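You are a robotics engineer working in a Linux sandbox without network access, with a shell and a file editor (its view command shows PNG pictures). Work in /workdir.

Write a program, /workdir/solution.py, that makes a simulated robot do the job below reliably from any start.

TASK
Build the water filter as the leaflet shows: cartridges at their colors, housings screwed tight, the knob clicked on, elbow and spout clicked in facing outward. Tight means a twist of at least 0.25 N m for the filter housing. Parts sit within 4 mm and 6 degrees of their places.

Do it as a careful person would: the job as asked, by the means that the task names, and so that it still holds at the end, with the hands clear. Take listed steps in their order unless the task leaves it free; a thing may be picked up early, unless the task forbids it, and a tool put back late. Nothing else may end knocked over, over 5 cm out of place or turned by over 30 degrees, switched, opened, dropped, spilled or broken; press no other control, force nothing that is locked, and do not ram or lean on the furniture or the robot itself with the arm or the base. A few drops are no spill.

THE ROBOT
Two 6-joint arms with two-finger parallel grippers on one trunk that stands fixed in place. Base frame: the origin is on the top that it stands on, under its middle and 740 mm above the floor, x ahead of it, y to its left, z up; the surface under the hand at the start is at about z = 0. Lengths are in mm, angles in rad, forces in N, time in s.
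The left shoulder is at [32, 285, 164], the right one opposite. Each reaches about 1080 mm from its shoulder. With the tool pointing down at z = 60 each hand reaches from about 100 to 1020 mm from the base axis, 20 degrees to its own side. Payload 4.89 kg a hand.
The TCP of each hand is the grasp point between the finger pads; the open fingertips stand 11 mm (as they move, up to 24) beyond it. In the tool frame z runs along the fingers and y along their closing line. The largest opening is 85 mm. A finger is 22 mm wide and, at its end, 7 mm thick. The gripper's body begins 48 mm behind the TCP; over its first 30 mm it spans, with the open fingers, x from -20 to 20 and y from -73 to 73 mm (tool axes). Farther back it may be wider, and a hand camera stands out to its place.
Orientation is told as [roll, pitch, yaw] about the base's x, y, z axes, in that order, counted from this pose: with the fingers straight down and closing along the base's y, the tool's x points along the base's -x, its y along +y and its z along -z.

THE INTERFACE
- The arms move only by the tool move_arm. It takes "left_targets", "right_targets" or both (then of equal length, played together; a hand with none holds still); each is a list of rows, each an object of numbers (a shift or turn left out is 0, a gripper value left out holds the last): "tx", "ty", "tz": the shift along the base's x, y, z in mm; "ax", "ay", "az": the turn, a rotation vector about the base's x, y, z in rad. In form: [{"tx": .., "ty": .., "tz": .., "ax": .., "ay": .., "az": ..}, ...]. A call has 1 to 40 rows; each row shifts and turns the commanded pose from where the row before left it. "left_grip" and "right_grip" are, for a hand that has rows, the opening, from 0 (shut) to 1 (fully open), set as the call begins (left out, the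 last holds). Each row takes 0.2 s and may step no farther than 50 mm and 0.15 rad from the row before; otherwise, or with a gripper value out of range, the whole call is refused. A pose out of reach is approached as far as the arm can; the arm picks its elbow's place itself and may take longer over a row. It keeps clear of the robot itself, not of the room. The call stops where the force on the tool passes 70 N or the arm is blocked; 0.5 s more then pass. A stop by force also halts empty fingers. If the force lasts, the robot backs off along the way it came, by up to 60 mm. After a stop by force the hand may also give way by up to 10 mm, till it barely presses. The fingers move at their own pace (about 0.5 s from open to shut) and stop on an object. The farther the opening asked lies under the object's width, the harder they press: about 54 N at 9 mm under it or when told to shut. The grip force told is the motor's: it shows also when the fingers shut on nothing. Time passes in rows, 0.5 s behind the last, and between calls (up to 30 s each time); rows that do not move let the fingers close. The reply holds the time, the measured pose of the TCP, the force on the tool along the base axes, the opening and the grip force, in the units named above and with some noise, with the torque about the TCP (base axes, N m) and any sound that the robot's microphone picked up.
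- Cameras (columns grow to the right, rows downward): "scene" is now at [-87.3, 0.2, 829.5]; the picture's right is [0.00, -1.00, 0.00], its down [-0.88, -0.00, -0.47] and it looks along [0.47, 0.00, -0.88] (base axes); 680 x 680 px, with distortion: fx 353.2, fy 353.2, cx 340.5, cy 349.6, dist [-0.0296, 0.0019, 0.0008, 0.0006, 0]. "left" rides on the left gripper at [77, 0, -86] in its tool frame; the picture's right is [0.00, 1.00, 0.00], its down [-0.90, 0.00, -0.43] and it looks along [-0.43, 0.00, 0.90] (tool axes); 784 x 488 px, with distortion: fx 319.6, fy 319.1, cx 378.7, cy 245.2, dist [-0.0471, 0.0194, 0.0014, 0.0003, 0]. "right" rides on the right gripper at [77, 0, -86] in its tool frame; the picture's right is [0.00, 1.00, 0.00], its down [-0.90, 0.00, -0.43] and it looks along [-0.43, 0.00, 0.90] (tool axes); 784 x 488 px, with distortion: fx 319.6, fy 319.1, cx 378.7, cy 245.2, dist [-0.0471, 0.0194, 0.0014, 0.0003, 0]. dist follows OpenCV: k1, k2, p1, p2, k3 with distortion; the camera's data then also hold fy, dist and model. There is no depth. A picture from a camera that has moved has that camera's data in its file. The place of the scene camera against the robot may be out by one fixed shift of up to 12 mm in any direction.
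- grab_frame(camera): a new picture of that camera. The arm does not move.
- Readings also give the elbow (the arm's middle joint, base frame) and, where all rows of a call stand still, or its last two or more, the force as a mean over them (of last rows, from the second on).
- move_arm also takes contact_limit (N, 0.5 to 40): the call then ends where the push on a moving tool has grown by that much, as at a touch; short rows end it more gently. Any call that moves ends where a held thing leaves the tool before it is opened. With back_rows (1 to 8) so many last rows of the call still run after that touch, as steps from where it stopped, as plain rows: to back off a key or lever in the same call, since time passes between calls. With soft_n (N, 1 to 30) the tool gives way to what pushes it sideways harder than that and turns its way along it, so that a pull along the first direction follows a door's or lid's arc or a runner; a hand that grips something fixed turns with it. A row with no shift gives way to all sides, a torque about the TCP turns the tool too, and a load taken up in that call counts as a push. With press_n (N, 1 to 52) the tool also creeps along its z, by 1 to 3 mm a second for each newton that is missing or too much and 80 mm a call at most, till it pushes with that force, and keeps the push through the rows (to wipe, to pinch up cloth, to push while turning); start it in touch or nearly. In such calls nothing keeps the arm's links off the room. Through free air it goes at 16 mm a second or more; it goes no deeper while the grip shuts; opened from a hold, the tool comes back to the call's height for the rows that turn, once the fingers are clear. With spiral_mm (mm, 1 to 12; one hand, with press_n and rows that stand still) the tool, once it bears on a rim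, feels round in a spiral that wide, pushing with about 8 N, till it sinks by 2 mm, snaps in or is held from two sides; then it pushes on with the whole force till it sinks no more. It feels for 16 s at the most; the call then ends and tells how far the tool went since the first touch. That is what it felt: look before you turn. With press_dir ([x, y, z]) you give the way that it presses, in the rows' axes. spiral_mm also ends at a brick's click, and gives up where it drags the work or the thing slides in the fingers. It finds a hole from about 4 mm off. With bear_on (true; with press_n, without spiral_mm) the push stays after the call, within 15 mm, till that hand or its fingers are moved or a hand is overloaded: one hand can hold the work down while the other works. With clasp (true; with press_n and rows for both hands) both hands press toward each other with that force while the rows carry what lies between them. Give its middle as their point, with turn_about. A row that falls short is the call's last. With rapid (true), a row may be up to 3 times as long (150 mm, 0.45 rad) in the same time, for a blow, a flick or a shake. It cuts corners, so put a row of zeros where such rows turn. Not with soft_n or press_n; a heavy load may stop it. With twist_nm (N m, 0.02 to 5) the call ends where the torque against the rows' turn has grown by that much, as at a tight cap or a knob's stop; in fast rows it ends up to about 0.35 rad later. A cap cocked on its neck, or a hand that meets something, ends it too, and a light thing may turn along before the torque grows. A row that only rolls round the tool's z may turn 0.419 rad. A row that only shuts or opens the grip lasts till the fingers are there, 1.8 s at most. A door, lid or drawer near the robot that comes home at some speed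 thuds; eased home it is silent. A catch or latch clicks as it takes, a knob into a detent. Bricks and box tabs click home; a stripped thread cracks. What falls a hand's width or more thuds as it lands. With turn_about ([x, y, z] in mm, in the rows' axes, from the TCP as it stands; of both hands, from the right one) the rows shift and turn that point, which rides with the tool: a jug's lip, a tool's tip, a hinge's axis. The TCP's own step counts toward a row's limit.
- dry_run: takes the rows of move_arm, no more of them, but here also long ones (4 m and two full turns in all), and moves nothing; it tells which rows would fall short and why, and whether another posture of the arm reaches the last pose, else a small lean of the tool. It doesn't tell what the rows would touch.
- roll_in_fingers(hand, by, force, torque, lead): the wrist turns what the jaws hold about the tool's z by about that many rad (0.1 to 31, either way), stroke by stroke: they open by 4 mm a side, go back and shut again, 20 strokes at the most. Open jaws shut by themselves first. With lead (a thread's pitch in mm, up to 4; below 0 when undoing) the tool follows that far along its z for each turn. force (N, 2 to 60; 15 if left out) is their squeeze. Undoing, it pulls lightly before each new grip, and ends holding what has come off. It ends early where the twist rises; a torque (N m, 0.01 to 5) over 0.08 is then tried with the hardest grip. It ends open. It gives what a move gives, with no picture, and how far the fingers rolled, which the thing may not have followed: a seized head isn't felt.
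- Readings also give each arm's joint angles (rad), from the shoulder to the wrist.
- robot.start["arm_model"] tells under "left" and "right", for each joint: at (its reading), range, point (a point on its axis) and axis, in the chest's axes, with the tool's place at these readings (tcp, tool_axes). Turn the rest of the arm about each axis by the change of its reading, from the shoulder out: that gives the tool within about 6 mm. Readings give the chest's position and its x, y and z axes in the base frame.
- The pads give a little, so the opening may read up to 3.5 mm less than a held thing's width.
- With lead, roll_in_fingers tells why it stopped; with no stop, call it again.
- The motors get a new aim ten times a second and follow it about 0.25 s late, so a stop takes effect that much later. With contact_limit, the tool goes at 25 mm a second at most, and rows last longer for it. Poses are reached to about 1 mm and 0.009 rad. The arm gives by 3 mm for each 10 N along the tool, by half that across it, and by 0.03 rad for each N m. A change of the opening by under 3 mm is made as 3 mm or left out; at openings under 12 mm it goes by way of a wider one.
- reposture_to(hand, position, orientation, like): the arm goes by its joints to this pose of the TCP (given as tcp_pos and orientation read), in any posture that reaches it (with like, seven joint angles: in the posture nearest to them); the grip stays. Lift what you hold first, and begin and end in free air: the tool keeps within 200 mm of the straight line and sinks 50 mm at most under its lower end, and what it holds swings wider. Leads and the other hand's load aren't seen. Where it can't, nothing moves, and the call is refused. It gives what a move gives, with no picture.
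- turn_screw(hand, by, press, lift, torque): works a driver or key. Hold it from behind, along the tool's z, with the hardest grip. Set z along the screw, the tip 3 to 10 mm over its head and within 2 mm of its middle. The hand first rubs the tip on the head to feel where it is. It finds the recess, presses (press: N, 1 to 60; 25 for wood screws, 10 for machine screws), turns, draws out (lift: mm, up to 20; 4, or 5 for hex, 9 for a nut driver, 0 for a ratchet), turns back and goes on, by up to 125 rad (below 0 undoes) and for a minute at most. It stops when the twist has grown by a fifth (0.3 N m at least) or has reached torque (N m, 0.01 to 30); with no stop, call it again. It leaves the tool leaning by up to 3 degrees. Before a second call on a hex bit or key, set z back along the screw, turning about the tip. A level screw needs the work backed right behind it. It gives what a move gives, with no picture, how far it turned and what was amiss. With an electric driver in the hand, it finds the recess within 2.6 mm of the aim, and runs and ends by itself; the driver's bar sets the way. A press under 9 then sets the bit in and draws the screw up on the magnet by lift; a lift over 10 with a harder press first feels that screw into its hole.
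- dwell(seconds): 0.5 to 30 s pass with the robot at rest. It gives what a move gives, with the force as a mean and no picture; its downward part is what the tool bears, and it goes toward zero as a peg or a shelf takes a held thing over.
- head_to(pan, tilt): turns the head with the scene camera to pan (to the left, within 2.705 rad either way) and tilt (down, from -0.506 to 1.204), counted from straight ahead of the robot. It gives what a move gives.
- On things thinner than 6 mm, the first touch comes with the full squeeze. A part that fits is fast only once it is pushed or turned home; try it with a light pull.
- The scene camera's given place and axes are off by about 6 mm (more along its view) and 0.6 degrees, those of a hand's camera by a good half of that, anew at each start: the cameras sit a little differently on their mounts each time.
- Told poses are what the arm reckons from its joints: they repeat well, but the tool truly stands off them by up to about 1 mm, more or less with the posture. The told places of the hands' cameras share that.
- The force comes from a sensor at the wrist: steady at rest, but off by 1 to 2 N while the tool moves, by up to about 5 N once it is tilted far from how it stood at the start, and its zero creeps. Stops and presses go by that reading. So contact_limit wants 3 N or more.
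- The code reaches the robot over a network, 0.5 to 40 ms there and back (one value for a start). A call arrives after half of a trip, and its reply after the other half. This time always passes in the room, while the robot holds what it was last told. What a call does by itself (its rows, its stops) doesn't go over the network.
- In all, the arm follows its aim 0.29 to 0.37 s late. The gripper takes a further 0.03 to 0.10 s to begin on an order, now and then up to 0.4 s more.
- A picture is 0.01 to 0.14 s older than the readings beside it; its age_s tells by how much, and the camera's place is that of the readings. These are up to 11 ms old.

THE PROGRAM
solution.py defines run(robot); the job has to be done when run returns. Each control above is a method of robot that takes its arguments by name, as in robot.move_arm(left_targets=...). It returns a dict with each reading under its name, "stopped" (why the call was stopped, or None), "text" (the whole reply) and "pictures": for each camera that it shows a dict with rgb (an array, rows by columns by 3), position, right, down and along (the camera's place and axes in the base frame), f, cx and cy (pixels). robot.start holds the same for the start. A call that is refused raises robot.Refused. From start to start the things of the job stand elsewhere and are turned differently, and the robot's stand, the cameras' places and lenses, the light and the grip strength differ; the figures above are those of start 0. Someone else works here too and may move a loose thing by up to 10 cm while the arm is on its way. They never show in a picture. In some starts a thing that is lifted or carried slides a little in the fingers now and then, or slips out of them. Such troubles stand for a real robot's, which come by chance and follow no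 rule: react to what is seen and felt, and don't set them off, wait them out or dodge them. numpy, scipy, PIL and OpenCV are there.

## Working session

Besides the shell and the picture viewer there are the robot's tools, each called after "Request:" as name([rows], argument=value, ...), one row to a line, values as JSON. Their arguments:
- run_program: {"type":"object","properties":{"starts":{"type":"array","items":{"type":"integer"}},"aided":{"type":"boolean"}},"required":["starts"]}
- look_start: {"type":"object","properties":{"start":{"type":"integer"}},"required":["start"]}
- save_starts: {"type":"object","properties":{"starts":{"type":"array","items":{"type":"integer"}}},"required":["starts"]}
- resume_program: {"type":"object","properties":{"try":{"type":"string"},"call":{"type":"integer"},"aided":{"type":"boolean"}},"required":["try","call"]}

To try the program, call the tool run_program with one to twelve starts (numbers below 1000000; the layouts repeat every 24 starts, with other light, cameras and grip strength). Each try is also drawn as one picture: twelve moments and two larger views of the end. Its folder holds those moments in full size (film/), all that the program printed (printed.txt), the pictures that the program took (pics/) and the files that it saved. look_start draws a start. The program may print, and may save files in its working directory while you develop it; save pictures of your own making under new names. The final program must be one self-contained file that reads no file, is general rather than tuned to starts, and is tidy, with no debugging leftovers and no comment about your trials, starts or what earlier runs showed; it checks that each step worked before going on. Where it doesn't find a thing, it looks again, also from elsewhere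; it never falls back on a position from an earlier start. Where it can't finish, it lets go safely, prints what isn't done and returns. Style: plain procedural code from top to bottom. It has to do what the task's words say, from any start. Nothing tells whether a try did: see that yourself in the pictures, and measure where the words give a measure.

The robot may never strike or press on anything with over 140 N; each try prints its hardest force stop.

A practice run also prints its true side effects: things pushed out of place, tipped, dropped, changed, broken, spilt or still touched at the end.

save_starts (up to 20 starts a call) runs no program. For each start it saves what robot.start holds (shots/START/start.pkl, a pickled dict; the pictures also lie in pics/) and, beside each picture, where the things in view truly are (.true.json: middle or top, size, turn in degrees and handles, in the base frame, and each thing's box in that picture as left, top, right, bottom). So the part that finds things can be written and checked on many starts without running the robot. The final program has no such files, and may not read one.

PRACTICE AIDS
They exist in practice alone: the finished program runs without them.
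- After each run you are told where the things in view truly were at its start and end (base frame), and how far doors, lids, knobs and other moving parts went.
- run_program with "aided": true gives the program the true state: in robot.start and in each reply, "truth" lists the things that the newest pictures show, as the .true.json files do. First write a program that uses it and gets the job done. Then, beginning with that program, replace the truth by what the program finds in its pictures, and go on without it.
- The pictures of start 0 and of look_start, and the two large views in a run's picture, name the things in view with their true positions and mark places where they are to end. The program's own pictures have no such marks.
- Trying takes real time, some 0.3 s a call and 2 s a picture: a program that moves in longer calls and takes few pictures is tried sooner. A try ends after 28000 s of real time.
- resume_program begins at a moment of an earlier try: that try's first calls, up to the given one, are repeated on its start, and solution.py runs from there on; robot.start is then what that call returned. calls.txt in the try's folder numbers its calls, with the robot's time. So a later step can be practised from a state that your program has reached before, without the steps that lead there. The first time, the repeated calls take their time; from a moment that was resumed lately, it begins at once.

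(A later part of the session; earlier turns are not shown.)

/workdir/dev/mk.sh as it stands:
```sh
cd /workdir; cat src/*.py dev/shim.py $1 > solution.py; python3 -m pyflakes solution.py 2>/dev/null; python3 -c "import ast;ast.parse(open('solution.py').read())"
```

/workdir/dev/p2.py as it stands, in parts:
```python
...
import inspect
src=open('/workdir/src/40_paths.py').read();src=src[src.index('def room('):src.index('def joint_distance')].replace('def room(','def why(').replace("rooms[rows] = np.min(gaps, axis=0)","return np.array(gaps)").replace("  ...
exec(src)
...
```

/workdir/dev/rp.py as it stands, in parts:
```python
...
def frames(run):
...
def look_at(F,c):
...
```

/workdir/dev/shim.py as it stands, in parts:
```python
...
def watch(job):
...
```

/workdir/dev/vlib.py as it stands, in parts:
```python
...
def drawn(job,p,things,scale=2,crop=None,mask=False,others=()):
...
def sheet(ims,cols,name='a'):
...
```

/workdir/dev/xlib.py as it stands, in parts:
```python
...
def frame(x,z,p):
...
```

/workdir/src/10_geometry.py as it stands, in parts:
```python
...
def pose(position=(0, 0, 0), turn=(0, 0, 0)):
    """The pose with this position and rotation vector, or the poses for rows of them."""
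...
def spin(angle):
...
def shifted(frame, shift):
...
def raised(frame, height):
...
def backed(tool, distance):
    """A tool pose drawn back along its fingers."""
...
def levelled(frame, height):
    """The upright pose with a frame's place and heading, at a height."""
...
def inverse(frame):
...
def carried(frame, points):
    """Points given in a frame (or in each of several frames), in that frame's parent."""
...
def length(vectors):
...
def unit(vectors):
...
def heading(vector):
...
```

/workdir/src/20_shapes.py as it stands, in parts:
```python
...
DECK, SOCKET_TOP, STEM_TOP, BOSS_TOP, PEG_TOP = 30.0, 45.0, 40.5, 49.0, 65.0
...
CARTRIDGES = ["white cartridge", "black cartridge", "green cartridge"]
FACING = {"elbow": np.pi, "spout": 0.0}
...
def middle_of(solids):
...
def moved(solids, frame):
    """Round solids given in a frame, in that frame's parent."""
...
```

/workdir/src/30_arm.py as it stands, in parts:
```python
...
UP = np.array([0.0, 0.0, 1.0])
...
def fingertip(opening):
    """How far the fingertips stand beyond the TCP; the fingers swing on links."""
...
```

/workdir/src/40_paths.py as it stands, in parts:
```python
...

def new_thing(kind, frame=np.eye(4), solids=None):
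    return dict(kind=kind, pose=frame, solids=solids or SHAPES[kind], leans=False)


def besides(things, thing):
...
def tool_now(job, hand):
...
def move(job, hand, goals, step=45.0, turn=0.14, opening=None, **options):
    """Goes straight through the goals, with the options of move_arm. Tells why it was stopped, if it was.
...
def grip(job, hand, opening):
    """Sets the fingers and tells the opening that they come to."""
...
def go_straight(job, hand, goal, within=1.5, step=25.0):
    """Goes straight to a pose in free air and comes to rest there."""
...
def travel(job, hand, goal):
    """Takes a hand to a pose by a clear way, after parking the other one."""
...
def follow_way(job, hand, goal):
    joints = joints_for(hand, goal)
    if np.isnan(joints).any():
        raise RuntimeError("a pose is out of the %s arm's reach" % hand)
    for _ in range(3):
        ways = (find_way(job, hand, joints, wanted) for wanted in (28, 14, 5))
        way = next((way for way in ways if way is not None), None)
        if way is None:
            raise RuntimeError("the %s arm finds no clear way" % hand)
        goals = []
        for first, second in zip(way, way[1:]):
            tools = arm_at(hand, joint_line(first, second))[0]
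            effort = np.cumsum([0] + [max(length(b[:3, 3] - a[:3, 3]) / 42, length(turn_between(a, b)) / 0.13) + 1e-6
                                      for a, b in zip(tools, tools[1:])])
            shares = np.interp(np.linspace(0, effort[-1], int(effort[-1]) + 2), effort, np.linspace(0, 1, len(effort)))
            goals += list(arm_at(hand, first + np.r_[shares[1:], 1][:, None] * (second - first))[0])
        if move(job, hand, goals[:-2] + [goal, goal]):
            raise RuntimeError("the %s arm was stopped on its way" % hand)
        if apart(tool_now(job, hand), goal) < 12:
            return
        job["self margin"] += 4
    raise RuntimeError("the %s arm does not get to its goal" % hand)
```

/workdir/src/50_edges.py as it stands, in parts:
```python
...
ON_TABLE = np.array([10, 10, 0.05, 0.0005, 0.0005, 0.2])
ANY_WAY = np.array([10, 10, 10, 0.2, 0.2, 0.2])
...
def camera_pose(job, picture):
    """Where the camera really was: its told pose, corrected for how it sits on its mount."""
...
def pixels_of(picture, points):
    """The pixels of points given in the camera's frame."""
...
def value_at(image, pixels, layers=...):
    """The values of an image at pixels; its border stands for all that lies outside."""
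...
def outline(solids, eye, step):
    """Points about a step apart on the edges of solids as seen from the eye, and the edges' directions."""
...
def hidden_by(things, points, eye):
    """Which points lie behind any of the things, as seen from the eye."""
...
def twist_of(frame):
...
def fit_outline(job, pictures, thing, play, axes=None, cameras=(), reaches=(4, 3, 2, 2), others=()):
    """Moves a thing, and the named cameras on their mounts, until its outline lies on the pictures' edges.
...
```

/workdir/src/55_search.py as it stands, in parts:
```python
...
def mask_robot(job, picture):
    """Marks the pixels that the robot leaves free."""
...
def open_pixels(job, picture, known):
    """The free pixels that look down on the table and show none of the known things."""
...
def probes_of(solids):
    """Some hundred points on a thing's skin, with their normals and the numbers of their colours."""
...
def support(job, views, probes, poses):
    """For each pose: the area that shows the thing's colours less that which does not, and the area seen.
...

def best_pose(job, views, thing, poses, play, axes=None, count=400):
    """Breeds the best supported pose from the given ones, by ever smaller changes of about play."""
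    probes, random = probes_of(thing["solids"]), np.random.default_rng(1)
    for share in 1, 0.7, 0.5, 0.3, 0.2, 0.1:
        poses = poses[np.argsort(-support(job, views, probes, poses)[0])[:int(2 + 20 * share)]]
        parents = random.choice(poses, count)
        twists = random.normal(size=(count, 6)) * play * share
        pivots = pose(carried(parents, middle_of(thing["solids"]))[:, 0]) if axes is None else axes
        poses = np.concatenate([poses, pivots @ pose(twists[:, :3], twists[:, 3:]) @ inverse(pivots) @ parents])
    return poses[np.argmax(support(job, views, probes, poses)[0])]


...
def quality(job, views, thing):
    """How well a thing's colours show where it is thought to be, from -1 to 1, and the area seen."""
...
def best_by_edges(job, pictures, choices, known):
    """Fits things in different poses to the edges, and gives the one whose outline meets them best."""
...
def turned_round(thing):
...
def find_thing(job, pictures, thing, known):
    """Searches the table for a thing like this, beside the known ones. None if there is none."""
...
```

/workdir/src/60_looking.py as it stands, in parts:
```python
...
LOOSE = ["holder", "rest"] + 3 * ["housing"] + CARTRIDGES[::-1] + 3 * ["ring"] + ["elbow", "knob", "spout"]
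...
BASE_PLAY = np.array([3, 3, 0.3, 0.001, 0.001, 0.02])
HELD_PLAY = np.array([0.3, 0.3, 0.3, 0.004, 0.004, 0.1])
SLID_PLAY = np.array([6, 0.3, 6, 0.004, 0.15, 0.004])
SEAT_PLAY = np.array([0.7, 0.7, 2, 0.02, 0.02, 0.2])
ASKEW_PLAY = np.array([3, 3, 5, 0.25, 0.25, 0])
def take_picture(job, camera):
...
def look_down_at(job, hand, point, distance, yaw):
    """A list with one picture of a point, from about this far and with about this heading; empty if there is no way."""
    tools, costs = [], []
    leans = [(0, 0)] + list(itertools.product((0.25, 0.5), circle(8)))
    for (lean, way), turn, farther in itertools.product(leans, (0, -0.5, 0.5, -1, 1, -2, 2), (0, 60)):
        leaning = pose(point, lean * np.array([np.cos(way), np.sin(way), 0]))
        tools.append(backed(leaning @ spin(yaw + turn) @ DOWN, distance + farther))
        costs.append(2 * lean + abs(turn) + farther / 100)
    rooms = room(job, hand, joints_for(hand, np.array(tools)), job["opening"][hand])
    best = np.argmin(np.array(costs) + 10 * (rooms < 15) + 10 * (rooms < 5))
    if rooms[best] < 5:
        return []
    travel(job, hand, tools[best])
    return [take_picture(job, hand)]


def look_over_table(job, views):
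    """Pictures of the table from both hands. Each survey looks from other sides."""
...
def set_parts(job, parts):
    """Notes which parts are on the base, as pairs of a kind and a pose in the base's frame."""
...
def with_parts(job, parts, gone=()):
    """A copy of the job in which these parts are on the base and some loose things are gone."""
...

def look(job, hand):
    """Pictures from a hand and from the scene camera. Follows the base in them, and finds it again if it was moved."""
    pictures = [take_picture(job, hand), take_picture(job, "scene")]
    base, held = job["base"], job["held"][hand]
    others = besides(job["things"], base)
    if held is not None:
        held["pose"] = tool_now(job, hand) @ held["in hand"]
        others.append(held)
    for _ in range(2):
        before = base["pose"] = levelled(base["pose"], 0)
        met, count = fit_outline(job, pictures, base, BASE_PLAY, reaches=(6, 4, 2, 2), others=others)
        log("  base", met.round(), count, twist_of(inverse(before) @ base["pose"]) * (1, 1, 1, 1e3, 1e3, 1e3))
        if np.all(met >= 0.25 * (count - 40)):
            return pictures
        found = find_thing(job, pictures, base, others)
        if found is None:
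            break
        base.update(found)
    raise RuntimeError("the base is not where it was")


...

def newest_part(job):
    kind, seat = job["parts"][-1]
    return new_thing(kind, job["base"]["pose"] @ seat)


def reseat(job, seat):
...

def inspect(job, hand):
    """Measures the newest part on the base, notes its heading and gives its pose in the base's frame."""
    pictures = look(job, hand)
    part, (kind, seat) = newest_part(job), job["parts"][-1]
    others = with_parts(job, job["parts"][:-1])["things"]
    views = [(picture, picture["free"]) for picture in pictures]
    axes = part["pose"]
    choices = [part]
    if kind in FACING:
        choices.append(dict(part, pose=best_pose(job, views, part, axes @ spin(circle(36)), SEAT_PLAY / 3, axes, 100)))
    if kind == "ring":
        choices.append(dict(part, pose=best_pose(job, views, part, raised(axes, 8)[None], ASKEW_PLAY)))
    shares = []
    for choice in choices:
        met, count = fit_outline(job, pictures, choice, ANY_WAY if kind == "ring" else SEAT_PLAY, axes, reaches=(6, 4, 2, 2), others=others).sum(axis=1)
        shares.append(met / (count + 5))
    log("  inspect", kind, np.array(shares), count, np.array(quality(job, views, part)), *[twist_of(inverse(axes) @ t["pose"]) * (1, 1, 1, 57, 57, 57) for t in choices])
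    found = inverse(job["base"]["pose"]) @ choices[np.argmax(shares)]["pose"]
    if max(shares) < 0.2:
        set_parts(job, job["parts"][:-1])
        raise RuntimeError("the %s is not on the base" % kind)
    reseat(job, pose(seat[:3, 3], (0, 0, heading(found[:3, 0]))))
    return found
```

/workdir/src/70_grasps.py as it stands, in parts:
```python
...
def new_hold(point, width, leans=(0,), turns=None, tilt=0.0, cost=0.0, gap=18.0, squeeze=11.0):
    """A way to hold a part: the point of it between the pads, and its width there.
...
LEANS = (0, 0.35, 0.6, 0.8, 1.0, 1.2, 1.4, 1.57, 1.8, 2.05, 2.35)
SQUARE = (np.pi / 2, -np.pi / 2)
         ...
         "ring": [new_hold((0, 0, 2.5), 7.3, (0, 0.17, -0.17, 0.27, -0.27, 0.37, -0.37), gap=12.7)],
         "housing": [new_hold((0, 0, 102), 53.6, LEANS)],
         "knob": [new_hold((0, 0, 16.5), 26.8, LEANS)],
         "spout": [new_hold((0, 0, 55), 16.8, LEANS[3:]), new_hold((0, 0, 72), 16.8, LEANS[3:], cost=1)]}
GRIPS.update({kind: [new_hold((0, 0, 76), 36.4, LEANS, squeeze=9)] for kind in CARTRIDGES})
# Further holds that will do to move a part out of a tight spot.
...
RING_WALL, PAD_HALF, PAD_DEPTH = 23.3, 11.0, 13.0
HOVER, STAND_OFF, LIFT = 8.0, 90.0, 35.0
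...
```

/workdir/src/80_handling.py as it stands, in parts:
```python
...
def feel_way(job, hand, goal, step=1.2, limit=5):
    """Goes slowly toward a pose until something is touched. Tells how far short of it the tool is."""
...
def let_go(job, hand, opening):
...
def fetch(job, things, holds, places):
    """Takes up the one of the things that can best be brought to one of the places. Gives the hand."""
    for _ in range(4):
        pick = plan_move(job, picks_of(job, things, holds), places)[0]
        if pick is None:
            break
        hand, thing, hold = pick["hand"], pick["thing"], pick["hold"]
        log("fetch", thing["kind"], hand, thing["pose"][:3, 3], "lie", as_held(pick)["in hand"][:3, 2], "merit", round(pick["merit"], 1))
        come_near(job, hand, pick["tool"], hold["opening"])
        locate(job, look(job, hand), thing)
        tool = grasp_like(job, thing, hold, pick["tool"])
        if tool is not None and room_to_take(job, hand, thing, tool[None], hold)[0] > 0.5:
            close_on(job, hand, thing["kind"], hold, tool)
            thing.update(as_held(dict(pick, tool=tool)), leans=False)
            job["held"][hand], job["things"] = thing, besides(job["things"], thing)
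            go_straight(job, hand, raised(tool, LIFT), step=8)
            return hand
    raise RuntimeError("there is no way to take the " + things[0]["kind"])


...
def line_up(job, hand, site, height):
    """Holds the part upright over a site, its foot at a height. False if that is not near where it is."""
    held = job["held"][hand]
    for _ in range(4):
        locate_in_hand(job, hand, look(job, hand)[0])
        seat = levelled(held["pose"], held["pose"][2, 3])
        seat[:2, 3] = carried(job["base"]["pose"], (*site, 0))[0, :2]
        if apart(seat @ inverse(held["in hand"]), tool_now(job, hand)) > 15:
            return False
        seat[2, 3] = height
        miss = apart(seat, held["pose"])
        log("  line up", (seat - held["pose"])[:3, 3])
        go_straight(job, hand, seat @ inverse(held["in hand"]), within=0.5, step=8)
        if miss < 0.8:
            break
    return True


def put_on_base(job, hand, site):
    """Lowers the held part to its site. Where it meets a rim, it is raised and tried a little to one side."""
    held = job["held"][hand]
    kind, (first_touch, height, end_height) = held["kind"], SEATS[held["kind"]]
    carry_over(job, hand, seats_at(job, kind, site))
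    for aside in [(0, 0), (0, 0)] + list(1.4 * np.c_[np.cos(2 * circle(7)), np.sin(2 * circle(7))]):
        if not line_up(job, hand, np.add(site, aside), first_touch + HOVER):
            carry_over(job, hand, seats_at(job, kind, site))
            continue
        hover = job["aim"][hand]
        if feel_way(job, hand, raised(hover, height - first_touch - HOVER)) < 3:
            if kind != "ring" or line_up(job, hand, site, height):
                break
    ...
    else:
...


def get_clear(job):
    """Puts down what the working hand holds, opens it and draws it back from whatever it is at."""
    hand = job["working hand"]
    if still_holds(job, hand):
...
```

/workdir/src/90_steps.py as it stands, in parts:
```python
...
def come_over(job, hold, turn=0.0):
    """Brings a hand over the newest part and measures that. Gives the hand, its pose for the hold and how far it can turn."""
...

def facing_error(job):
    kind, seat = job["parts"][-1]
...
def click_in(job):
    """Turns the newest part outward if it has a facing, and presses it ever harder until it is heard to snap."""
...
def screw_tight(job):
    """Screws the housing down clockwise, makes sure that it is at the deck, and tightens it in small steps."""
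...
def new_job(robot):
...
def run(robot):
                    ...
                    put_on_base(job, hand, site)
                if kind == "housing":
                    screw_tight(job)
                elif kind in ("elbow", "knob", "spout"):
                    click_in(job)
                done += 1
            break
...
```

Request:
resume_program(try="036_start18", call=54, aided=true)

```text
start 18: the program ran to its end; ended at 312 s after 61 calls; force stops 0; side effects: wf elbow is still touched; picture: runs/037_start18/film.png
truly, at the start (base frame, mm): water filter base middle [152.0, -38.0, 33.0], turned -92.0 degrees; seal ring middle [326.0, -237.0, 15.0], turned -98.0 degrees; white filter cartridge middle [260.0, 303.0, 45.0], turned 141.0 degrees; seal ring middle [314.0, -321.0, 15.0], turned -98.0 degrees; black filter cartridge middle [273.0, 471.0, 45.0], turned 110.0 degrees; seal ring middle [302.0, -404.0, 15.0], turned -98.0 degrees; green filter cartridge middle [177.0, 356.0, 45.0], turned 7.0 degrees; filter housing middle [315.0, 182.0, 28.0], turned -94.0 degrees; filter housing middle [379.0, 379.0, 28.0], turned -35.0 degrees; filter housing middle [426.0, 263.0, 57.0], turned -94.0 degrees; inlet elbow middle [438.0, -126.0, 9.0], turned -161.0 degrees; flow knob middle [353.0, -60.0, 11.0], turned 148.0 degrees; filter spout middle [487.0, -435.0, 89.0], turned -97.0 degrees; water filter leaflet middle [590.0, -45.0, 133.0], turned -90.0 degrees; spout holder middle [504.0, -380.0, 11.0], turned -117.0 degrees; seal rest middle [314.0, -321.0, 6.0], turned -98.0 degrees
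truly, at the end (base frame, mm): water filter base middle [151.0, -42.0, 33.0], turned -92.0 degrees; seal ring middle [326.0, -237.0, 15.0], turned -98.0 degrees; white filter cartridge middle [260.0, 303.0, 45.0], turned 141.0 degrees; seal ring middle [314.0, -321.0, 15.0], turned -98.0 degrees; black filter cartridge middle [273.0, 471.0, 45.0], turned 110.0 degrees; green filter cartridge middle [177.0, 356.0, 45.0], turned 7.0 degrees; filter housing middle [315.0, 182.0, 28.0], turned -94.0 degrees; filter housing middle [379.0, 379.0, 28.0], turned -35.0 degrees; filter housing middle [426.0, 263.0, 57.0], turned -94.0 degrees; inlet elbow middle [162.0, 133.0, 81.0], turned -89.0 degrees; flow knob middle [353.0, -60.0, 11.0], turned 148.0 degrees; filter spout middle [487.0, -435.0, 89.0], turned -97.0 degrees; water filter leaflet middle [590.0, -45.0, 133.0], turned -90.0 degrees
(0, 0) spiral [-0.4 -0.3 -8.4] -> [ -1.4  -3.2 -19.6] [-0.28 -0.1  -1.64] [5.4, -2.4, 4.4] 18.6 None |  False
(0, 0) soft [-0.6  0.2 -6.9] -> [-0.4  0.1 -6.9] [ 0.02  0.41 -0.03] [-0.4, -1.5, 6.2] 2.6 None |  False
(1.5, 0) spiral [ 1.1 -0.3 -9.6] -> [  3.6 -10.4  -9.8] [ 0.25 -0.17  3.49] [5.7, 1.9, 5.7] 12.2 None |  False
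(1.5, 0) soft [  1.5  -0.6 -10.2] -> [  2.   -0.5 -10.4] [-0.32  0.85 -0.09] [2.3, -2.3, 8.8] 2.6 None |  False
(0, -2) spiral [  0.   -2.  -10.3] -> [ -5.2  -2.9 -20.4] [-0.14  2.3  -2.13] [0.3, -0.8, 0.2] 14.6 stopped in row 10 (right hand): it sank and bears again, or is held from two sides; the commanded pose is now the measured one |  False
(0, -2) soft [  0.1  -1.5 -11.3] -> [  0.1  -1.7 -11.3] [ 0.16  0.14 -0.12] [1.3, 0.7, 4.3] 2.6 None |  False
(-3, 0) spiral [ -3.5  -0.2 -11.6] -> [ -5.9  -2.  -20.2] [-0.7   1.67 -0.5 ] [0.7, -0.8, -0.1] 10.2 stopped in row 10 (right hand): it sank and bears again, or is held from two sides; the commanded pose is now the measured one |  False
(-3, 0) soft [ -2.8  -0.2 -12. ] -> [ -2.8  -0.2 -12. ] [-0.23  0.23 -0.06] [1.1, -1.5, 5.1] 2.6 None |  False
(0, 2) spiral [  0.4   1.4 -11.1] -> [  0.2   5.4 -23.3] [-0.08  0.02  3.69] [0.0, -0.6, -0.3] 16.9 stopped in row 10 (right hand): it sank and bears again, or is held from two sides; the commanded pose is now the measured one |  False
(0, 2) soft [ -0.7   1.6 -17.3] -> [ -0.7   1.6 -17.3] [-0.08  0.02 -0.09] [0.2, -0.3, -0.8] 0.0 None |  False
[('water filter base', [151.0, -42.0, 33.0], -92.0, 0), ('inlet elbow', [162.0, 133.0, 81.0], -89.0, 35)]
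```

```bash
cd /workdir; cat > dev/x5.py <<'E'
def run(robot):
    job=new_job(robot);watch(job);h='right';job['opening'][h]=29
    H=tool_now(job,h);print(H[:3,:3])
    for off in (0,0),(0.7,0.7),(-.7,.7),(0,1.4),(-1.4,0),(1.4,0),(0,-1.4):
        T=shifted(H,off+(0,));go_straight(job,h,T,within=.5,step=5)
        go_straight(job,h,raised(T,-6),within=.4,step=3);F0=np.array(job['reading'][h+'_force']);out=[]
        for d in np.arange(7.5,16.1,1.0):
            move(job,h,[raised(T,-d)]*3);job['aim'][h]=raised(T,-d);F=np.array(job['reading'][h+'_force'])-F0;n=(tool_now(job,h)-H)[:3,3]
            out.append('%.1f %.1f %.1f|%.0f %.0f %.0f'%(*n,*F))
            if F[2]>16: break
        go_straight(job,h,T,step=3)
        r=robot.grab_frame(camera='right');print(off,[(t['centre'],t['tilt']) for t in r['truth'] if 'elbow' in t['name'] or 'base' in t['name']]);print('    ','; '.join(out))
E
sh dev/mk.sh dev/x5.py
```

```text
(no output)
```

Request:
resume_program(try="036_start18", call=54, aided=true)

```text
start 18: the program ran to its end; ended at 291 s after 127 calls; force stops 0; side effects: wf elbow is still touched; picture: runs/038_start18/film.png
truly, at the start (base frame, mm): water filter base middle [152.0, -38.0, 33.0], turned -92.0 degrees; seal ring middle [326.0, -237.0, 15.0], turned -98.0 degrees; white filter cartridge middle [260.0, 303.0, 45.0], turned 141.0 degrees; seal ring middle [314.0, -321.0, 15.0], turned -98.0 degrees; black filter cartridge middle [273.0, 471.0, 45.0], turned 110.0 degrees; seal ring middle [302.0, -404.0, 15.0], turned -98.0 degrees; green filter cartridge middle [177.0, 356.0, 45.0], turned 7.0 degrees; filter housing middle [315.0, 182.0, 28.0], turned -94.0 degrees; filter housing middle [379.0, 379.0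, 28.0], turned -35.0 degrees; filter housing middle [426.0, 263.0, 57.0], turned -94.0 degrees; inlet elbow middle [438.0, -126.0, 9.0], turned -161.0 degrees; flow knob middle [353.0, -60.0, 11.0], turned 148.0 degrees; filter spout middle [487.0, -435.0, 89.0], turned -97.0 degrees; water filter leaflet middle [590.0, -45.0, 133.0], turned -90.0 degrees; spout holder middle [504.0, -380.0, 11.0], turned -117.0 degrees; seal rest middle [314.0, -321.0, 6.0], turned -98.0 degrees
truly, at the end (base frame, mm): water filter base middle [152.0, -38.0, 33.0], turned -92.0 degrees; seal ring middle [326.0, -237.0, 15.0], turned -98.0 degrees; white filter cartridge middle [260.0, 303.0, 45.0], turned 141.0 degrees; seal ring middle [314.0, -321.0, 15.0], turned -98.0 degrees; black filter cartridge middle [273.0, 471.0, 45.0], turned 110.0 degrees; green filter cartridge middle [177.0, 356.0, 45.0], turned 7.0 degrees; filter housing middle [315.0, 182.0, 28.0], turned -94.0 degrees; filter housing middle [379.0, 379.0, 28.0], turned -35.0 degrees; filter housing middle [426.0, 263.0, 57.0], turned -94.0 degrees; inlet elbow middle [159.0, 131.0, 76.0], turned -92.0 degrees; flow knob middle [353.0, -60.0, 11.0], turned 148.0 degrees; filter spout middle [487.0, -435.0, 89.0], turned -97.0 degrees; water filter leaflet middle [590.0, -45.0, 133.0], turned -90.0 degrees
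[[ 0.68 -0.24 -0.7 ]
 [-0.17 -0.97  0.17]
 [-0.72  0.   -0.7 ]]
(0, 0) [([152.0, -38.0, 33.0], 0), ([158.0, 132.0, 75.0], 1)]
     0.2 -0.2 -7.8|0 0 -0; -0.3 -0.1 -8.5|-1 -1 2; -0.6 -0.1 -8.9|-2 -0 3; -0.5 -0.1 -9.3|-4 -1 6; -0.8 -0.1 -9.8|-5 -1 10; -0.8 -0.1 -13.2|-2 1 1; -0.5 -0.3 -14.4|-2 1 1; -0.4 -0.3 -14.7|-3 1 1; -0.6 -0.2 -16.1|-1 0 0
(0.7, 0.7) [([152.0, -38.0, 33.0], 0), ([159.0, 133.0, 75.0], 1)]
     0.6 0.7 -7.5|0 -0 0; 0.6 0.9 -8.5|-0 -1 1; 0.4 0.7 -9.0|-1 -2 3; 0.3 0.4 -9.6|-4 -2 7; 0.2 0.3 -9.8|-4 -3 8; 0.3 -0.2 -13.1|-3 -2 2; 0.4 0.2 -14.6|-3 -2 2; 0.4 -0.1 -15.0|-3 -1 1; 0.1 0.1 -16.4|-3 -2 2
(-0.7, 0.7) [([152.0, -38.0, 33.0], 0), ([157.0, 133.0, 76.0], 1)]
     -0.9 1.4 -7.5|-0 -0 -0; -0.8 1.3 -8.2|0 -1 1; -0.3 1.1 -8.8|1 -1 2; 0.0 0.9 -9.3|3 -1 3; 0.2 0.7 -9.8|3 -2 6; 0.1 0.5 -12.8|3 -2 0; 0.1 0.5 -12.8|3 -2 0; -0.1 0.4 -14.4|4 -1 1; -0.4 0.4 -15.2|4 -1 1
(0, 1.4) [([152.0, -38.0, 33.0], 0), ([158.0, 133.0, 76.0], 1)]
     -0.1 0.9 -7.5|0 0 0; 0.1 0.8 -8.6|0 0 0; -0.2 0.9 -9.8|-0 0 1; -0.2 0.7 -10.6|-0 -0 0; -0.2 0.7 -11.8|-0 1 1; -0.2 0.6 -12.9|0 1 0; -0.2 0.6 -12.8|0 1 1; -0.2 0.5 -14.0|-0 1 1; -0.3 0.5 -15.1|0 0 0
(-1.4, 0) [([152.0, -38.0, 33.0], 0), ([157.0, 132.0, 75.0], 1)]
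     -1.2 0.3 -7.4|0 0 -0; -1.3 0.3 -8.7|0 0 -1; -1.1 0.2 -9.7|0 0 -0; -1.1 0.1 -10.6|1 0 0; -1.1 0.1 -11.8|1 0 0; -1.2 0.0 -12.7|1 0 -0; -1.1 -0.1 -13.7|1 -0 -0; -1.0 -0.1 -15.0|1 0 0; -1.2 0.3 -16.1|0 -0 0
(1.4, 0) [([152.0, -38.0, 33.0], 0), ([160.0, 133.0, 75.0], 1)]
     1.8 -0.4 -7.9|0 -0 0; 1.7 -0.3 -8.2|-1 -0 3; 1.6 -0.3 -8.3|-1 -0 4; 1.1 0.0 -9.2|-3 0 4; 0.6 0.0 -12.5|-3 -0 1; 0.6 0.0 -12.9|-3 -0 1; 0.6 0.2 -14.1|-3 -1 2; 0.7 -0.2 -14.7|-3 -0 1; 1.1 0.1 -15.9|-3 0 1
(0, -1.4) [([152.0, -38.0, 33.0], 0), ([159.0, 131.0, 76.0], 1)]
     0.0 -1.1 -7.1|-0 -0 -0; 0.1 -1.4 -8.3|-0 -0 -0; 0.3 -1.1 -9.1|-0 0 0; 0.6 -0.8 -9.5|-0 1 2; 0.3 -0.6 -11.6|-0 1 -0; 0.5 -0.5 -12.7|-1 3 0; 0.5 -0.4 -13.4|-2 4 2; 0.5 -0.3 -13.9|-1 4 1; 0.3 -0.4 -14.4|-1 4 2
```

```bash
cd /workdir
cat > dev/r1.py <<'E'
exec(open('/workdir/dev/rp.py').read())
F=frames('036')
ims=[]
for c in 894,319,550,650:
    if c not in F or F[c]['camera']=='scene': c=min(k for k in F if k>=c and F[k]['camera']!='scene')
    job,P,h,held=look_at(F,c)
    t=held or [t for t in job['things'] if t['kind']=='spout'][0]
    if not held: print(fit_outline(job,P,t,ON_TABLE,reaches=(6,4,2,2),others=job['things']))
    ims.append(drawn(job,P[0],[t],scale=2,others=[t,job['base']])[100:850,400:1150])
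sheet(ims,2)
E
OMP_NUM_THREADS=1 python3 dev/r1.py; grep -n "TROUBLE" runs/036_start18/log.txt | cut -c1-100; awk '$1>=535 && $1<=565 || $1>=645 && $1<=667' runs/036_start18/log.txt | grep "held\|line" | cut -c1-80
```

```text
[[159.35  30.69]
 [257.    80.  ]]
267: 463 TROUBLE the black cartridge does not go into its place .0
487: 895 TROUBLE the spout is not where it was .1
499: 916 TROUBLE the spout is not where it was  0.2
511: 937 TROUBLE the spout is not where it was 1
521: 957 TROUBLE the right arm finds no clear way ce: 0.0
533: 979 TROUBLE the spout is not where it was 1
545:1000 TROUBLE the spout is not where it was 0
557:1021 TROUBLE the spout is not where it was .0
 548   held [0.59 0.22] 212.0 [ 0.8  -0.15 -0.97 -0.15  0.11  0.73] [ -3.71   1.
 548   line up [  0.55  -0.65 -35.28]
 553   held [0.73 0.09] 74.0 [ 0.17  0.22 -0.28 -0.13  0.03 -3.5 ] [-50.86  14.9
 553   line up [-0.09  1.13  0.6 ]
 557   held [0.71 0.08] 77.0 [-0.21 -0.09 -0.12 -0.07  0.03 -6.02] [-51.1    9.6
 557   line up [-0.18 -0.   -0.19]
 648   held [0.51 0.27] 238.0 [ 0.57  0.58 -1.26  0.41 -0.45  7.89] [32.91 -0.38
 648   line up [ -0.15   1.48 -34.58]
 654   held [0.77 0.25] 242.0 [ 0.77 -0.47 -0.68 -0.08 -0.3   3.95] [ 47.26  -7.
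 654   line up [ 1.86 -0.39  0.79]
 660   held [0.81 0.18] 235.0 [ 0.16  0.39 -0.19  0.11 -0.17  1.81] [ 50.61 -10.
 660   line up [ 0.13  0.29 -0.36]
```

View /workdir/view/a.png

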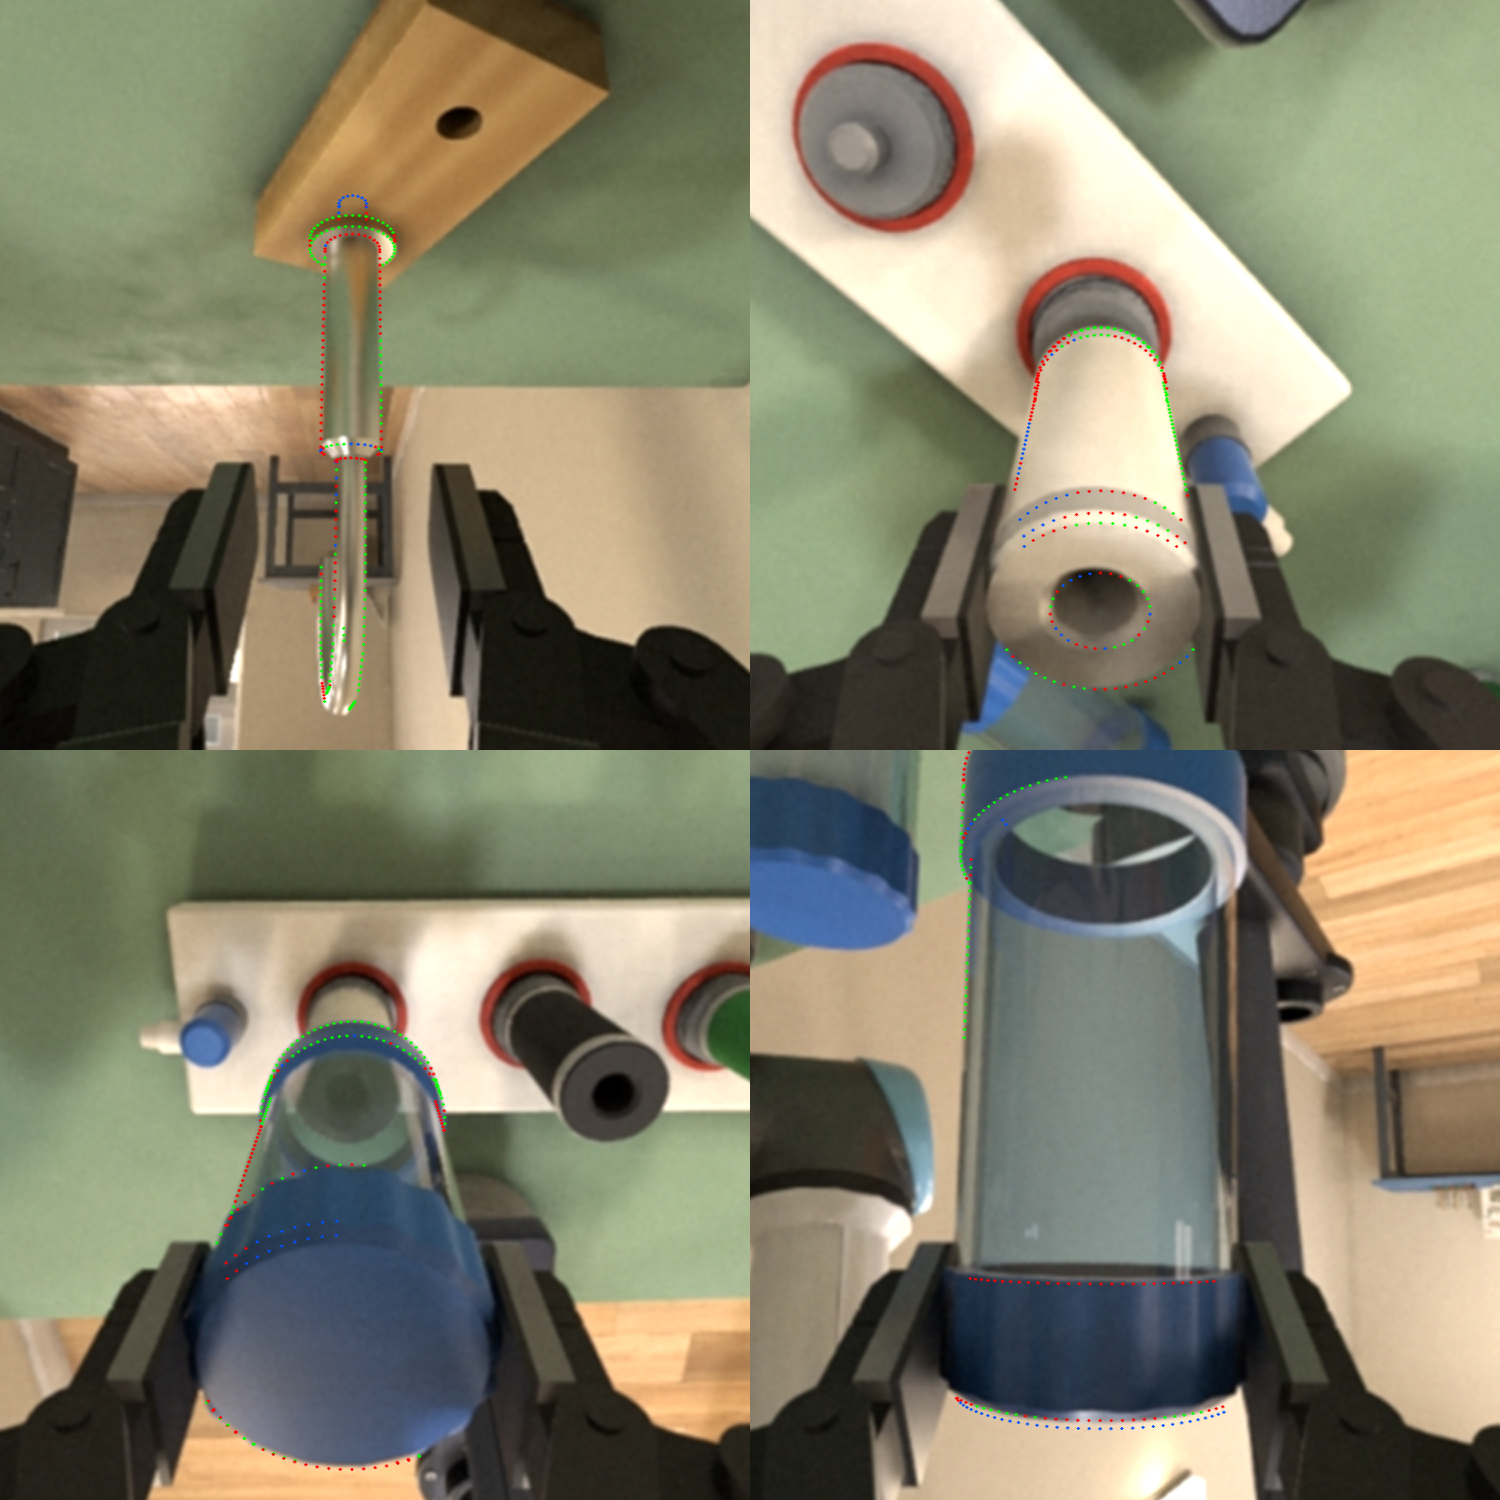

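```bash
cd /workdir; python3 - <<'E'
def sub(p,*pairs):
    s=open(p).read()
    for a,b in zip(pairs[::2],pairs[1::2]):
        assert a in s,(p,a)
        s=s.replace(a,b)
    open(p,'w').write(s)
sub('src/55_search.py',
'''def best_pose(job, views, thing, poses, play, axes=None, count=400):
    """Breeds the best supported pose from the given ones, by ever smaller changes of about play."""
    probes, random = probes_of(thing["solids"]), np.random.default_rng(1)
    for share in 1, 0.7, 0.5, 0.3, 0.2, 0.1:
        poses = poses[np.argsort(-support(job, views, probes, poses)[0])[:int(2 + 20 * share)]]
        parents = random.choice(poses, count)
        twists = random.normal(size=(count, 6)) * play * share
        pivots = pose(carried(parents, middle_of(thing["solids"]))[:, 0]) if axes is None else axes
        poses = np.concatenate([poses, pivots @ pose(twists[:, :3], twists[:, 3:]) @ inverse(pivots) @ parents])
    return poses[np.argmax(support(job, views, probes, poses)[0])]
''','''def breed(score, thing, poses, play, axes, count):
    """Breeds the pose with the best score from the given ones, by ever smaller changes of about play."""
    random = np.random.default_rng(1)
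    for share in 1, 0.7, 0.5, 0.3, 0.2, 0.1:
        poses = poses[np.argsort(-score(poses))[:int(2 + 20 * share)]]
        parents = random.choice(poses, count)
        twists = random.normal(size=(count, 6)) * play * share
        pivots = pose(carried(parents, middle_of(thing["solids"]))[:, 0]) if axes is None else axes
        poses = np.concatenate([poses, pivots @ pose(twists[:, :3], twists[:, 3:]) @ inverse(pivots) @ parents])
    return poses[np.argmax(score(poses))]


def best_pose(job, views, thing, poses, play, axes=None, count=400):
    """The pose near the given ones that a thing's colours support best."""
    probes = probes_of(thing["solids"])
    return breed(lambda poses: support(job, views, probes, poses)[0], thing, poses, play, axes, count)


def best_outline(job, picture, thing, play, axes, count=8000):
    """The pose, within about play of a thing's own, in which its outline runs best along the picture's edges."""
    across, down = (cv2.Sobel(picture["smooth"], cv2.CV_32F, *order) / 8 for order in ((1, 0), (0, 1)))
    grain = cv2.GaussianBlur(np.dstack([np.sum(a * b, axis=2) for a, b in ((across, across), (down, down), (across, down))]), (0, 0), 1.3)
    grain = (grain[..., 1] - grain[..., 0] + 2j * grain[..., 2]) / (grain[..., 0] + grain[..., 1] + 12) * picture["free"]
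    camera = camera_pose(job, picture)
    eye = (inverse(thing["pose"]) @ camera)[:3, 3]
    points, directions = outline(thing["solids"], eye, 6 * length(eye) / picture["focus"][0])
    seen = ~hidden_by([thing], carried(thing["pose"], points), camera[:3, 3])

    def score(poses):
        pixels, further = (pixels_of(picture, carried(inverse(camera) @ poses, (points + ahead * directions)[seen])) for ahead in (0, 0.1))
        return np.real(value_at(grain, pixels) * (unit(further - pixels) @ (1, 1j)) ** 2).sum(axis=1)

    random = np.random.default_rng(3)
    twists = random.normal(size=(count, 6)) * play * random.uniform(0.1, 1.3, (count, 1))
    poses = axes @ pose(twists[:, :3], twists[:, 3:]) @ inverse(axes) @ thing["pose"]
    return breed(score, thing, poses, play / 4, axes, 400)
''')
s=open('src/60_looking.py').read()
a=s.index('def look(job, hand):');b=s.index('def newest_part')
s=s[:a]+'''def look(job, hand, wide=False):
    """A hand's picture; if wide or needed, the scene camera's too. Follows the base, and finds it again if it was moved."""
    pictures = [take_picture(job, camera) for camera in (hand, "scene")[:1 + wide]]
    base, held = job["base"], job["held"][hand]
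    others = besides(job["things"], base)
    if held is not None:
        held["pose"] = tool_now(job, hand) @ held["in hand"]
        others.append(held)
    for searched in False, True:
        fitted = dict(base, pose=levelled(base["pose"], 0))
        met, count = fit_outline(job, pictures, fitted, BASE_PLAY, reaches=(6, 4, 2, 2), others=others)
        log("  base", met.round(), count, twist_of(inverse(levelled(base["pose"], 0)) @ fitted["pose"]) * (1, 1, 1, 1e3, 1e3, 1e3))
        if met.sum() > 0.25 * count.sum() + 10 and (wide or count.sum() > 200):
            base["pose"] = fitted["pose"]
            return pictures
        if not wide:
            return look(job, hand, wide=True)
        found = None if searched else find_thing(job, pictures, base, others)
        if found is None:
            raise RuntimeError("the base is not where it was")
        base.update(found)


def edge_share(job, pictures, thing, play, others, axes=None):
    """Fits a thing to the pictures, and tells what share of its outline then lies on edges."""
    met, count = fit_outline(job, pictures, thing, play, axes, reaches=(6, 4, 2, 2), others=others).sum(axis=1)
    return met / (count + 5)


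def locate(job, pictures, thing):
    """Measures a loose thing closely, and makes sure that nothing else has left its place."""
    for other in job["things"]:
        if other["kind"] not in LOOSE:
            continue
        others = besides(job["things"], other)
        views = [(picture, open_pixels(job, picture, others)) for picture in pictures]
        if other is thing:
            near = best_pose(job, views, thing, thing["pose"][None], np.array([5, 5, 0, 0, 0, 0.08]), count=150)
            best = best_by_edges(job, pictures, [dict(thing), dict(thing, pose=near)], others)
            if thing["kind"] == "housing":
                best = best_by_edges(job, pictures, [best, turned_round(best)], others)
            thing.update(best)
        colours, seen = quality(job, views, other)
        if other is thing or colours * seen < -0.2 * seen - 100:
            edges = edge_share(job, pictures, dict(other), ON_TABLE, others)
            log("  locate", other["kind"], other is thing, round(colours, 2), round(seen), round(edges, 2))
            if edges + max(colours, 0) < 0.4:
                raise RuntimeError("the %s is not where it was" % other["kind"])


def locate_in_hand(job, hand, picture):
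    """Measures how a part lies in the fingers, where it may have slid."""
    held, tool = job["held"][hand], tool_now(job, hand)
    picture = dict(picture, robot=picture["robot"][length(picture["robot"][:, :3] - tool[:3, 3]) < 100])
    mask_robot(job, picture)
    pads = backed(tool, -PAD_DEPTH)
    kept, slid = dict(held), dict(held, pose=best_outline(job, picture, held, SLID_PLAY, pads))
    fit_outline(job, [picture], slid, SLID_PLAY / 4, pads, reaches=(4, 3), others=job["things"])
    shares = [edge_share(job, [picture], thing, HELD_PLAY, job["things"], thing["pose"] @ pose(middle_of(held["solids"]) * UP))
              for thing in (kept, slid)]
    log("  held", np.array(shares), *[twist_of(inverse(pads) @ t["pose"] @ inverse(held["pose"]) @ pads) * (1, 1, 1, 57, 57, 57) for t in (kept, slid)])
    held["pose"] = (slid if shares[1] > shares[0] + 0.06 else kept)["pose"]
    held["in hand"] = inverse(tool) @ held["pose"]


'''+s[b:]
a=s.index('def inspect(')
s=s[:a]+'''def inspect(job, hand):
    """Measures the newest part on the base, notes its heading and gives its pose in the base's frame."""
    pictures = look(job, hand)
    part, (kind, seat) = newest_part(job), job["parts"][-1]
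    others = with_parts(job, job["parts"][:-1])["things"]
    views = [(picture, picture["free"]) for picture in pictures]
    axes, play, choices = part["pose"], ANY_WAY if kind == "ring" else SEAT_PLAY, [part]
    if kind in FACING:
        choices.append(dict(part, pose=best_outline(job, pictures[0], part, SEAT_PLAY, axes, 1000)))
    if kind == "ring":
        choices.append(dict(part, pose=best_pose(job, views, part, raised(axes, 8)[None], ASKEW_PLAY)))
    shares = [edge_share(job, pictures, choice, play, others, axes) for choice in choices]
    log("  inspect", kind, np.array(shares), *[twist_of(inverse(axes) @ t["pose"]) * (1, 1, 1, 57, 57, 57) for t in choices])
    if max(shares) < 0.25:
        set_parts(job, job["parts"][:-1])
        raise RuntimeError("the %s is not on the base" % kind)
    found = inverse(job["base"]["pose"]) @ choices[np.argmax(shares)]["pose"]
    reseat(job, pose(seat[:3, 3], (0, 0, heading(found[:3, 0]))))
    return found
'''
open('src/60_looking.py','w').write(s)
sub('src/60_looking.py','SLID_PLAY = np.array([6, 0.3, 6, 0.004, 0.15, 0.004])','SLID_PLAY = np.array([8, 0.4, 10, 0.004, 0.15, 0.004])',
'''    travel(job, hand, tools[best])
    return''','''    try:
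        travel(job, hand, tools[best])
    except NoWay:
        return []
    return''')
sub('src/40_paths.py','''raise RuntimeError("the %s arm finds no clear way"''','''raise NoWay("the %s arm finds no clear way"''','''def new_thing(''','''class NoWay(RuntimeError):
    pass


def new_thing(''')
sub('src/70_grasps.py','new_hold((0, 0, 102), 53.6, LEANS)','new_hold((0, 0, 99), 53.6, LEANS)','new_hold((0, 0, 76), 36.4','new_hold((0, 0, 71), 36.4')
sub('src/80_handling.py','locate(job, look(job, hand), thing)','locate(job, look(job, hand, wide=True), thing)',
'if miss < 0.8:','if miss < (1.2 if held["kind"] == "ring" else 2.5):',
'''if feel_way(job, hand, raised(hover, height - first_touch - HOVER)) < 3:''','''if feel_way(job, hand, raised(hover, height - first_touch - HOVER), 1.0, 14 if kind in FACING else 8) < 3:''',
'''    inspect(job, hand)


def get_clear''','''

def get_clear''')
sub('src/90_steps.py','''def facing_error(job):''','''def settle_ring(job):
    """Looks whether the newest ring lies flat round its boss. If not, fingertips spread it off the boss's top and press it down."""
    for _ in range(4):
        found = inspect(job, job["working hand"])
        if found[2, 3] < DECK + 2.5 and found[2, 2] > np.cos(0.16):
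            return
        reseat(job, levelled(job["parts"][-1][1], DECK) @ spin(heading(found[:3, 2]) - heading(job["parts"][-1][1][:3, 0])))
        hand, tool, _ = come_over(job, new_hold((0, 0, 50), 47, turns=SQUARE[:1], gap=0))
        over_boss = raised(tool, BOSS_TOP + 1 + fingertip(22) - tool[2, 3])
        if found[2, 3] + RING_WALL * length(found[:2, 2]) > BOSS_TOP - 3:
            grip(job, hand, 16)
            go_straight(job, hand, raised(over_boss, 25), within=0.6)
            feel_way(job, hand, over_boss)
            grip(job, hand, 30)
        go_straight(job, hand, raised(over_boss, 15), within=0.6)
        grip(job, hand, 47)
        feel_way(job, hand, raised(tool, DECK + 5.5 + fingertip(47) - tool[2, 3]), limit=10)
        let_go(job, hand, 47)
    raise RuntimeError("a ring does not lie flat")


def facing_error(job):''','''                if kind == "housing":
                    screw_tight(job)
                elif kind in ("elbow", "knob", "spout"):
                    click_in(job)
''','''                if kind == "ring":
                    settle_ring(job)
                elif kind in CARTRIDGES:
                    inspect(job, job["working hand"])
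                elif kind == "housing":
                    screw_tight(job)
                else:
                    click_in(job)
''')
E
cat > dev/r2.py <<'E'
exec(open('/workdir/dev/rp.py').read())
def log(*a): print(*a)
F=frames(sys.argv[1]);lo,hi=int(sys.argv[2]),int(sys.argv[3]);last=-99
for c in F:
    x=F[c]
    if lo<=c<=hi and x['camera']!='scene' and x['job']['held'][x['camera']] is not None and c-last>int(sys.argv[4]):
        last=c;job,P,h,held=look_at(F,c);t0=time.time();print(c,held['kind'][:7],end=' ');locate_in_hand(job,h,P[0])
print(time.time()-t0)
E
OMP_NUM_THREADS=1 python3 dev/r2.py 036 0 900 14
```

```text
45 elbow   held [0.61 0.62] [ 0.61  0.9   1.22 -1.62  0.06 -1.59] [0.67 1.54 1.27 1.46 0.19 1.03]
63 elbow   held [0.63 0.64] [-0.14  0.    0.04 -0.01  0.07 -0.03] [-0.28  0.02  0.18  0.05  0.29  0.07]
78 elbow   held [0.65 0.65] [ 0.02  0.25 -0.07  0.05  0.03  0.03] [ 0.02  0.29 -0.11  0.15  0.16  0.06]
97 elbow   held [0.67 0.66] [ 0.16  0.15 -0.12  0.42  0.    0.37] [ 0.22  0.17 -0.21  0.41  0.01  0.29]
115 elbow   held [0.37 0.61] [-0.08 -0.25 -0.24  0.78  0.03  0.66] [-1.76 -0.21 -2.31  2.04 -0.39  2.22]
135 elbow   held [0.36 0.57] [-0.29  0.18 -0.19 -0.13  0.05 -0.11] [-1.96  0.43 -2.34  1.93 -0.12  1.88]
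153 elbow   held [0.38 0.59] [0.28 0.1  0.19 0.29 0.01 0.28] [-1.27  0.2  -2.04  1.32 -0.2   1.31]
214 ring   held [0.76 0.74] [-0.39  1.02 -0.09  0.08 -0.11 -0.  ] [-0.37  1.   -0.1  -0.07 -0.91  0.07]
241 ring   held [0.77 0.73] [-1.49  0.71 -0.73 -0.11  0.06 -1.43] [-2.02  0.39 -2.15 -0.02  1.08 -4.36]
256 ring   held [0.79 0.77] [ 1.69  0.03 -0.1  -0.04  0.02  4.64] [-0.75  0.15  1.18 -0.16 -0.71  0.56]
280 ring   held [0.72 0.46] [-0.73  1.04 -0.03  0.09 -0.05  1.14] [ 1.12  0.21  2.1   0.19 -2.94 -5.16]
296 ring   held [0.79 0.78] [-0.03  0.    0.    0.09 -0.02 -0.13] [-1.31  0.21 -0.86  0.12  0.36  4.6 ]
313 white c   held [0.39 0.53] [ 1.37  0.    0.84  0.34  0.17 -0.23] [ 2.2  -0.59  1.03  0.05 -0.23  0.15]
330 white c   held [0.45 0.34] [ 0.18  0.12 -0.03 -0.15 -0.07 -1.07] [-0.99  0.3   1.25 -0.06  0.39 -3.51]
350 black c   held [0.21 0.29] [ 0.09 -0.51 -0.19  1.63  0.09  3.88] [ 3.71 -1.06 17.39 -0.05 -1.67 -1.56]
369 black c   held [0.29 0.28] [ 0.19  0.03 -0.09  0.11  0.09  0.21] [  6.16  -0.89  -1.29  -0.87 -10.11  -1.4 ]
385 black c   held [0.29 0.53] [ 0.14  0.14  0.03 -0.06  0.02  0.03] [ 6.96 -0.57 -2.52 -1.21 -8.65 -1.33]
404 black c   held [0.29 0.28] [-0.24  0.27 -0.11  0.    0.09  0.01] [  5.28  -0.38  -0.67  -0.86 -10.2   -1.5 ]
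420 black c   held [0.32 0.55] [ 0.05 -0.33  0.02  0.05 -0.1  -0.02] [ 6.77 -0.96 -2.48 -0.21 -8.77  0.69]
442 black c   held [0.32 0.28] [ 0.16  0.02  0.03  0.07 -0.   -0.07] [  5.34  -0.91  -0.2   -0.78 -10.2   -1.15]
466 black c   held [0.31 0.3 ] [ 0.04 -0.01 -0.04 -0.01 -0.03  0.  ] [  5.34  -1.02  -0.76  -1.12 -10.09  -1.26]
498 black c   held [0.52 0.32] [-0.07 -0.83  0.18 -0.11 -0.11 -2.74] [-1.08 -0.92  1.21 -0.16 -0.74  0.44]
525 green c   held [0.34 0.31] [ 0.34 -0.96  0.31  1.13  0.1   1.51] [-6.15 -0.59  3.73  0.27  9.43 -0.06]
547 housing   held [0.53 0.6 ] [ 1.03 -0.57  0.95 -0.27 -0.02  5.36] [-0.26 -0.69  2.47 -0.3   0.53  0.18]
647 housing   held [0.62 0.83] [ 0.94 -0.7   0.85  0.68 -0.27  1.49] [ 0.67 -0.86  2.83 -0.15  0.32  1.16]
755 housing   held [0.6  0.78] [ 1.22 -1.17 -0.22 -1.16  0.69 -1.16] [ 1.92 -1.42  0.77  0.99  0.13  0.94]
770 housing   held [0.77 0.76] [-0.25  0.55 -0.05 -1.81 -0.04 -1.73] [-0.38  0.48  0.2  -0.99  0.06 -0.96]
866 knob   held [0.46 0.48] [ 0.59 -0.7   0.56 -0.    0.06  4.71] [-2.61 -1.18  3.34 -0.13  9.23 -0.03]
0.2617208957672119
```

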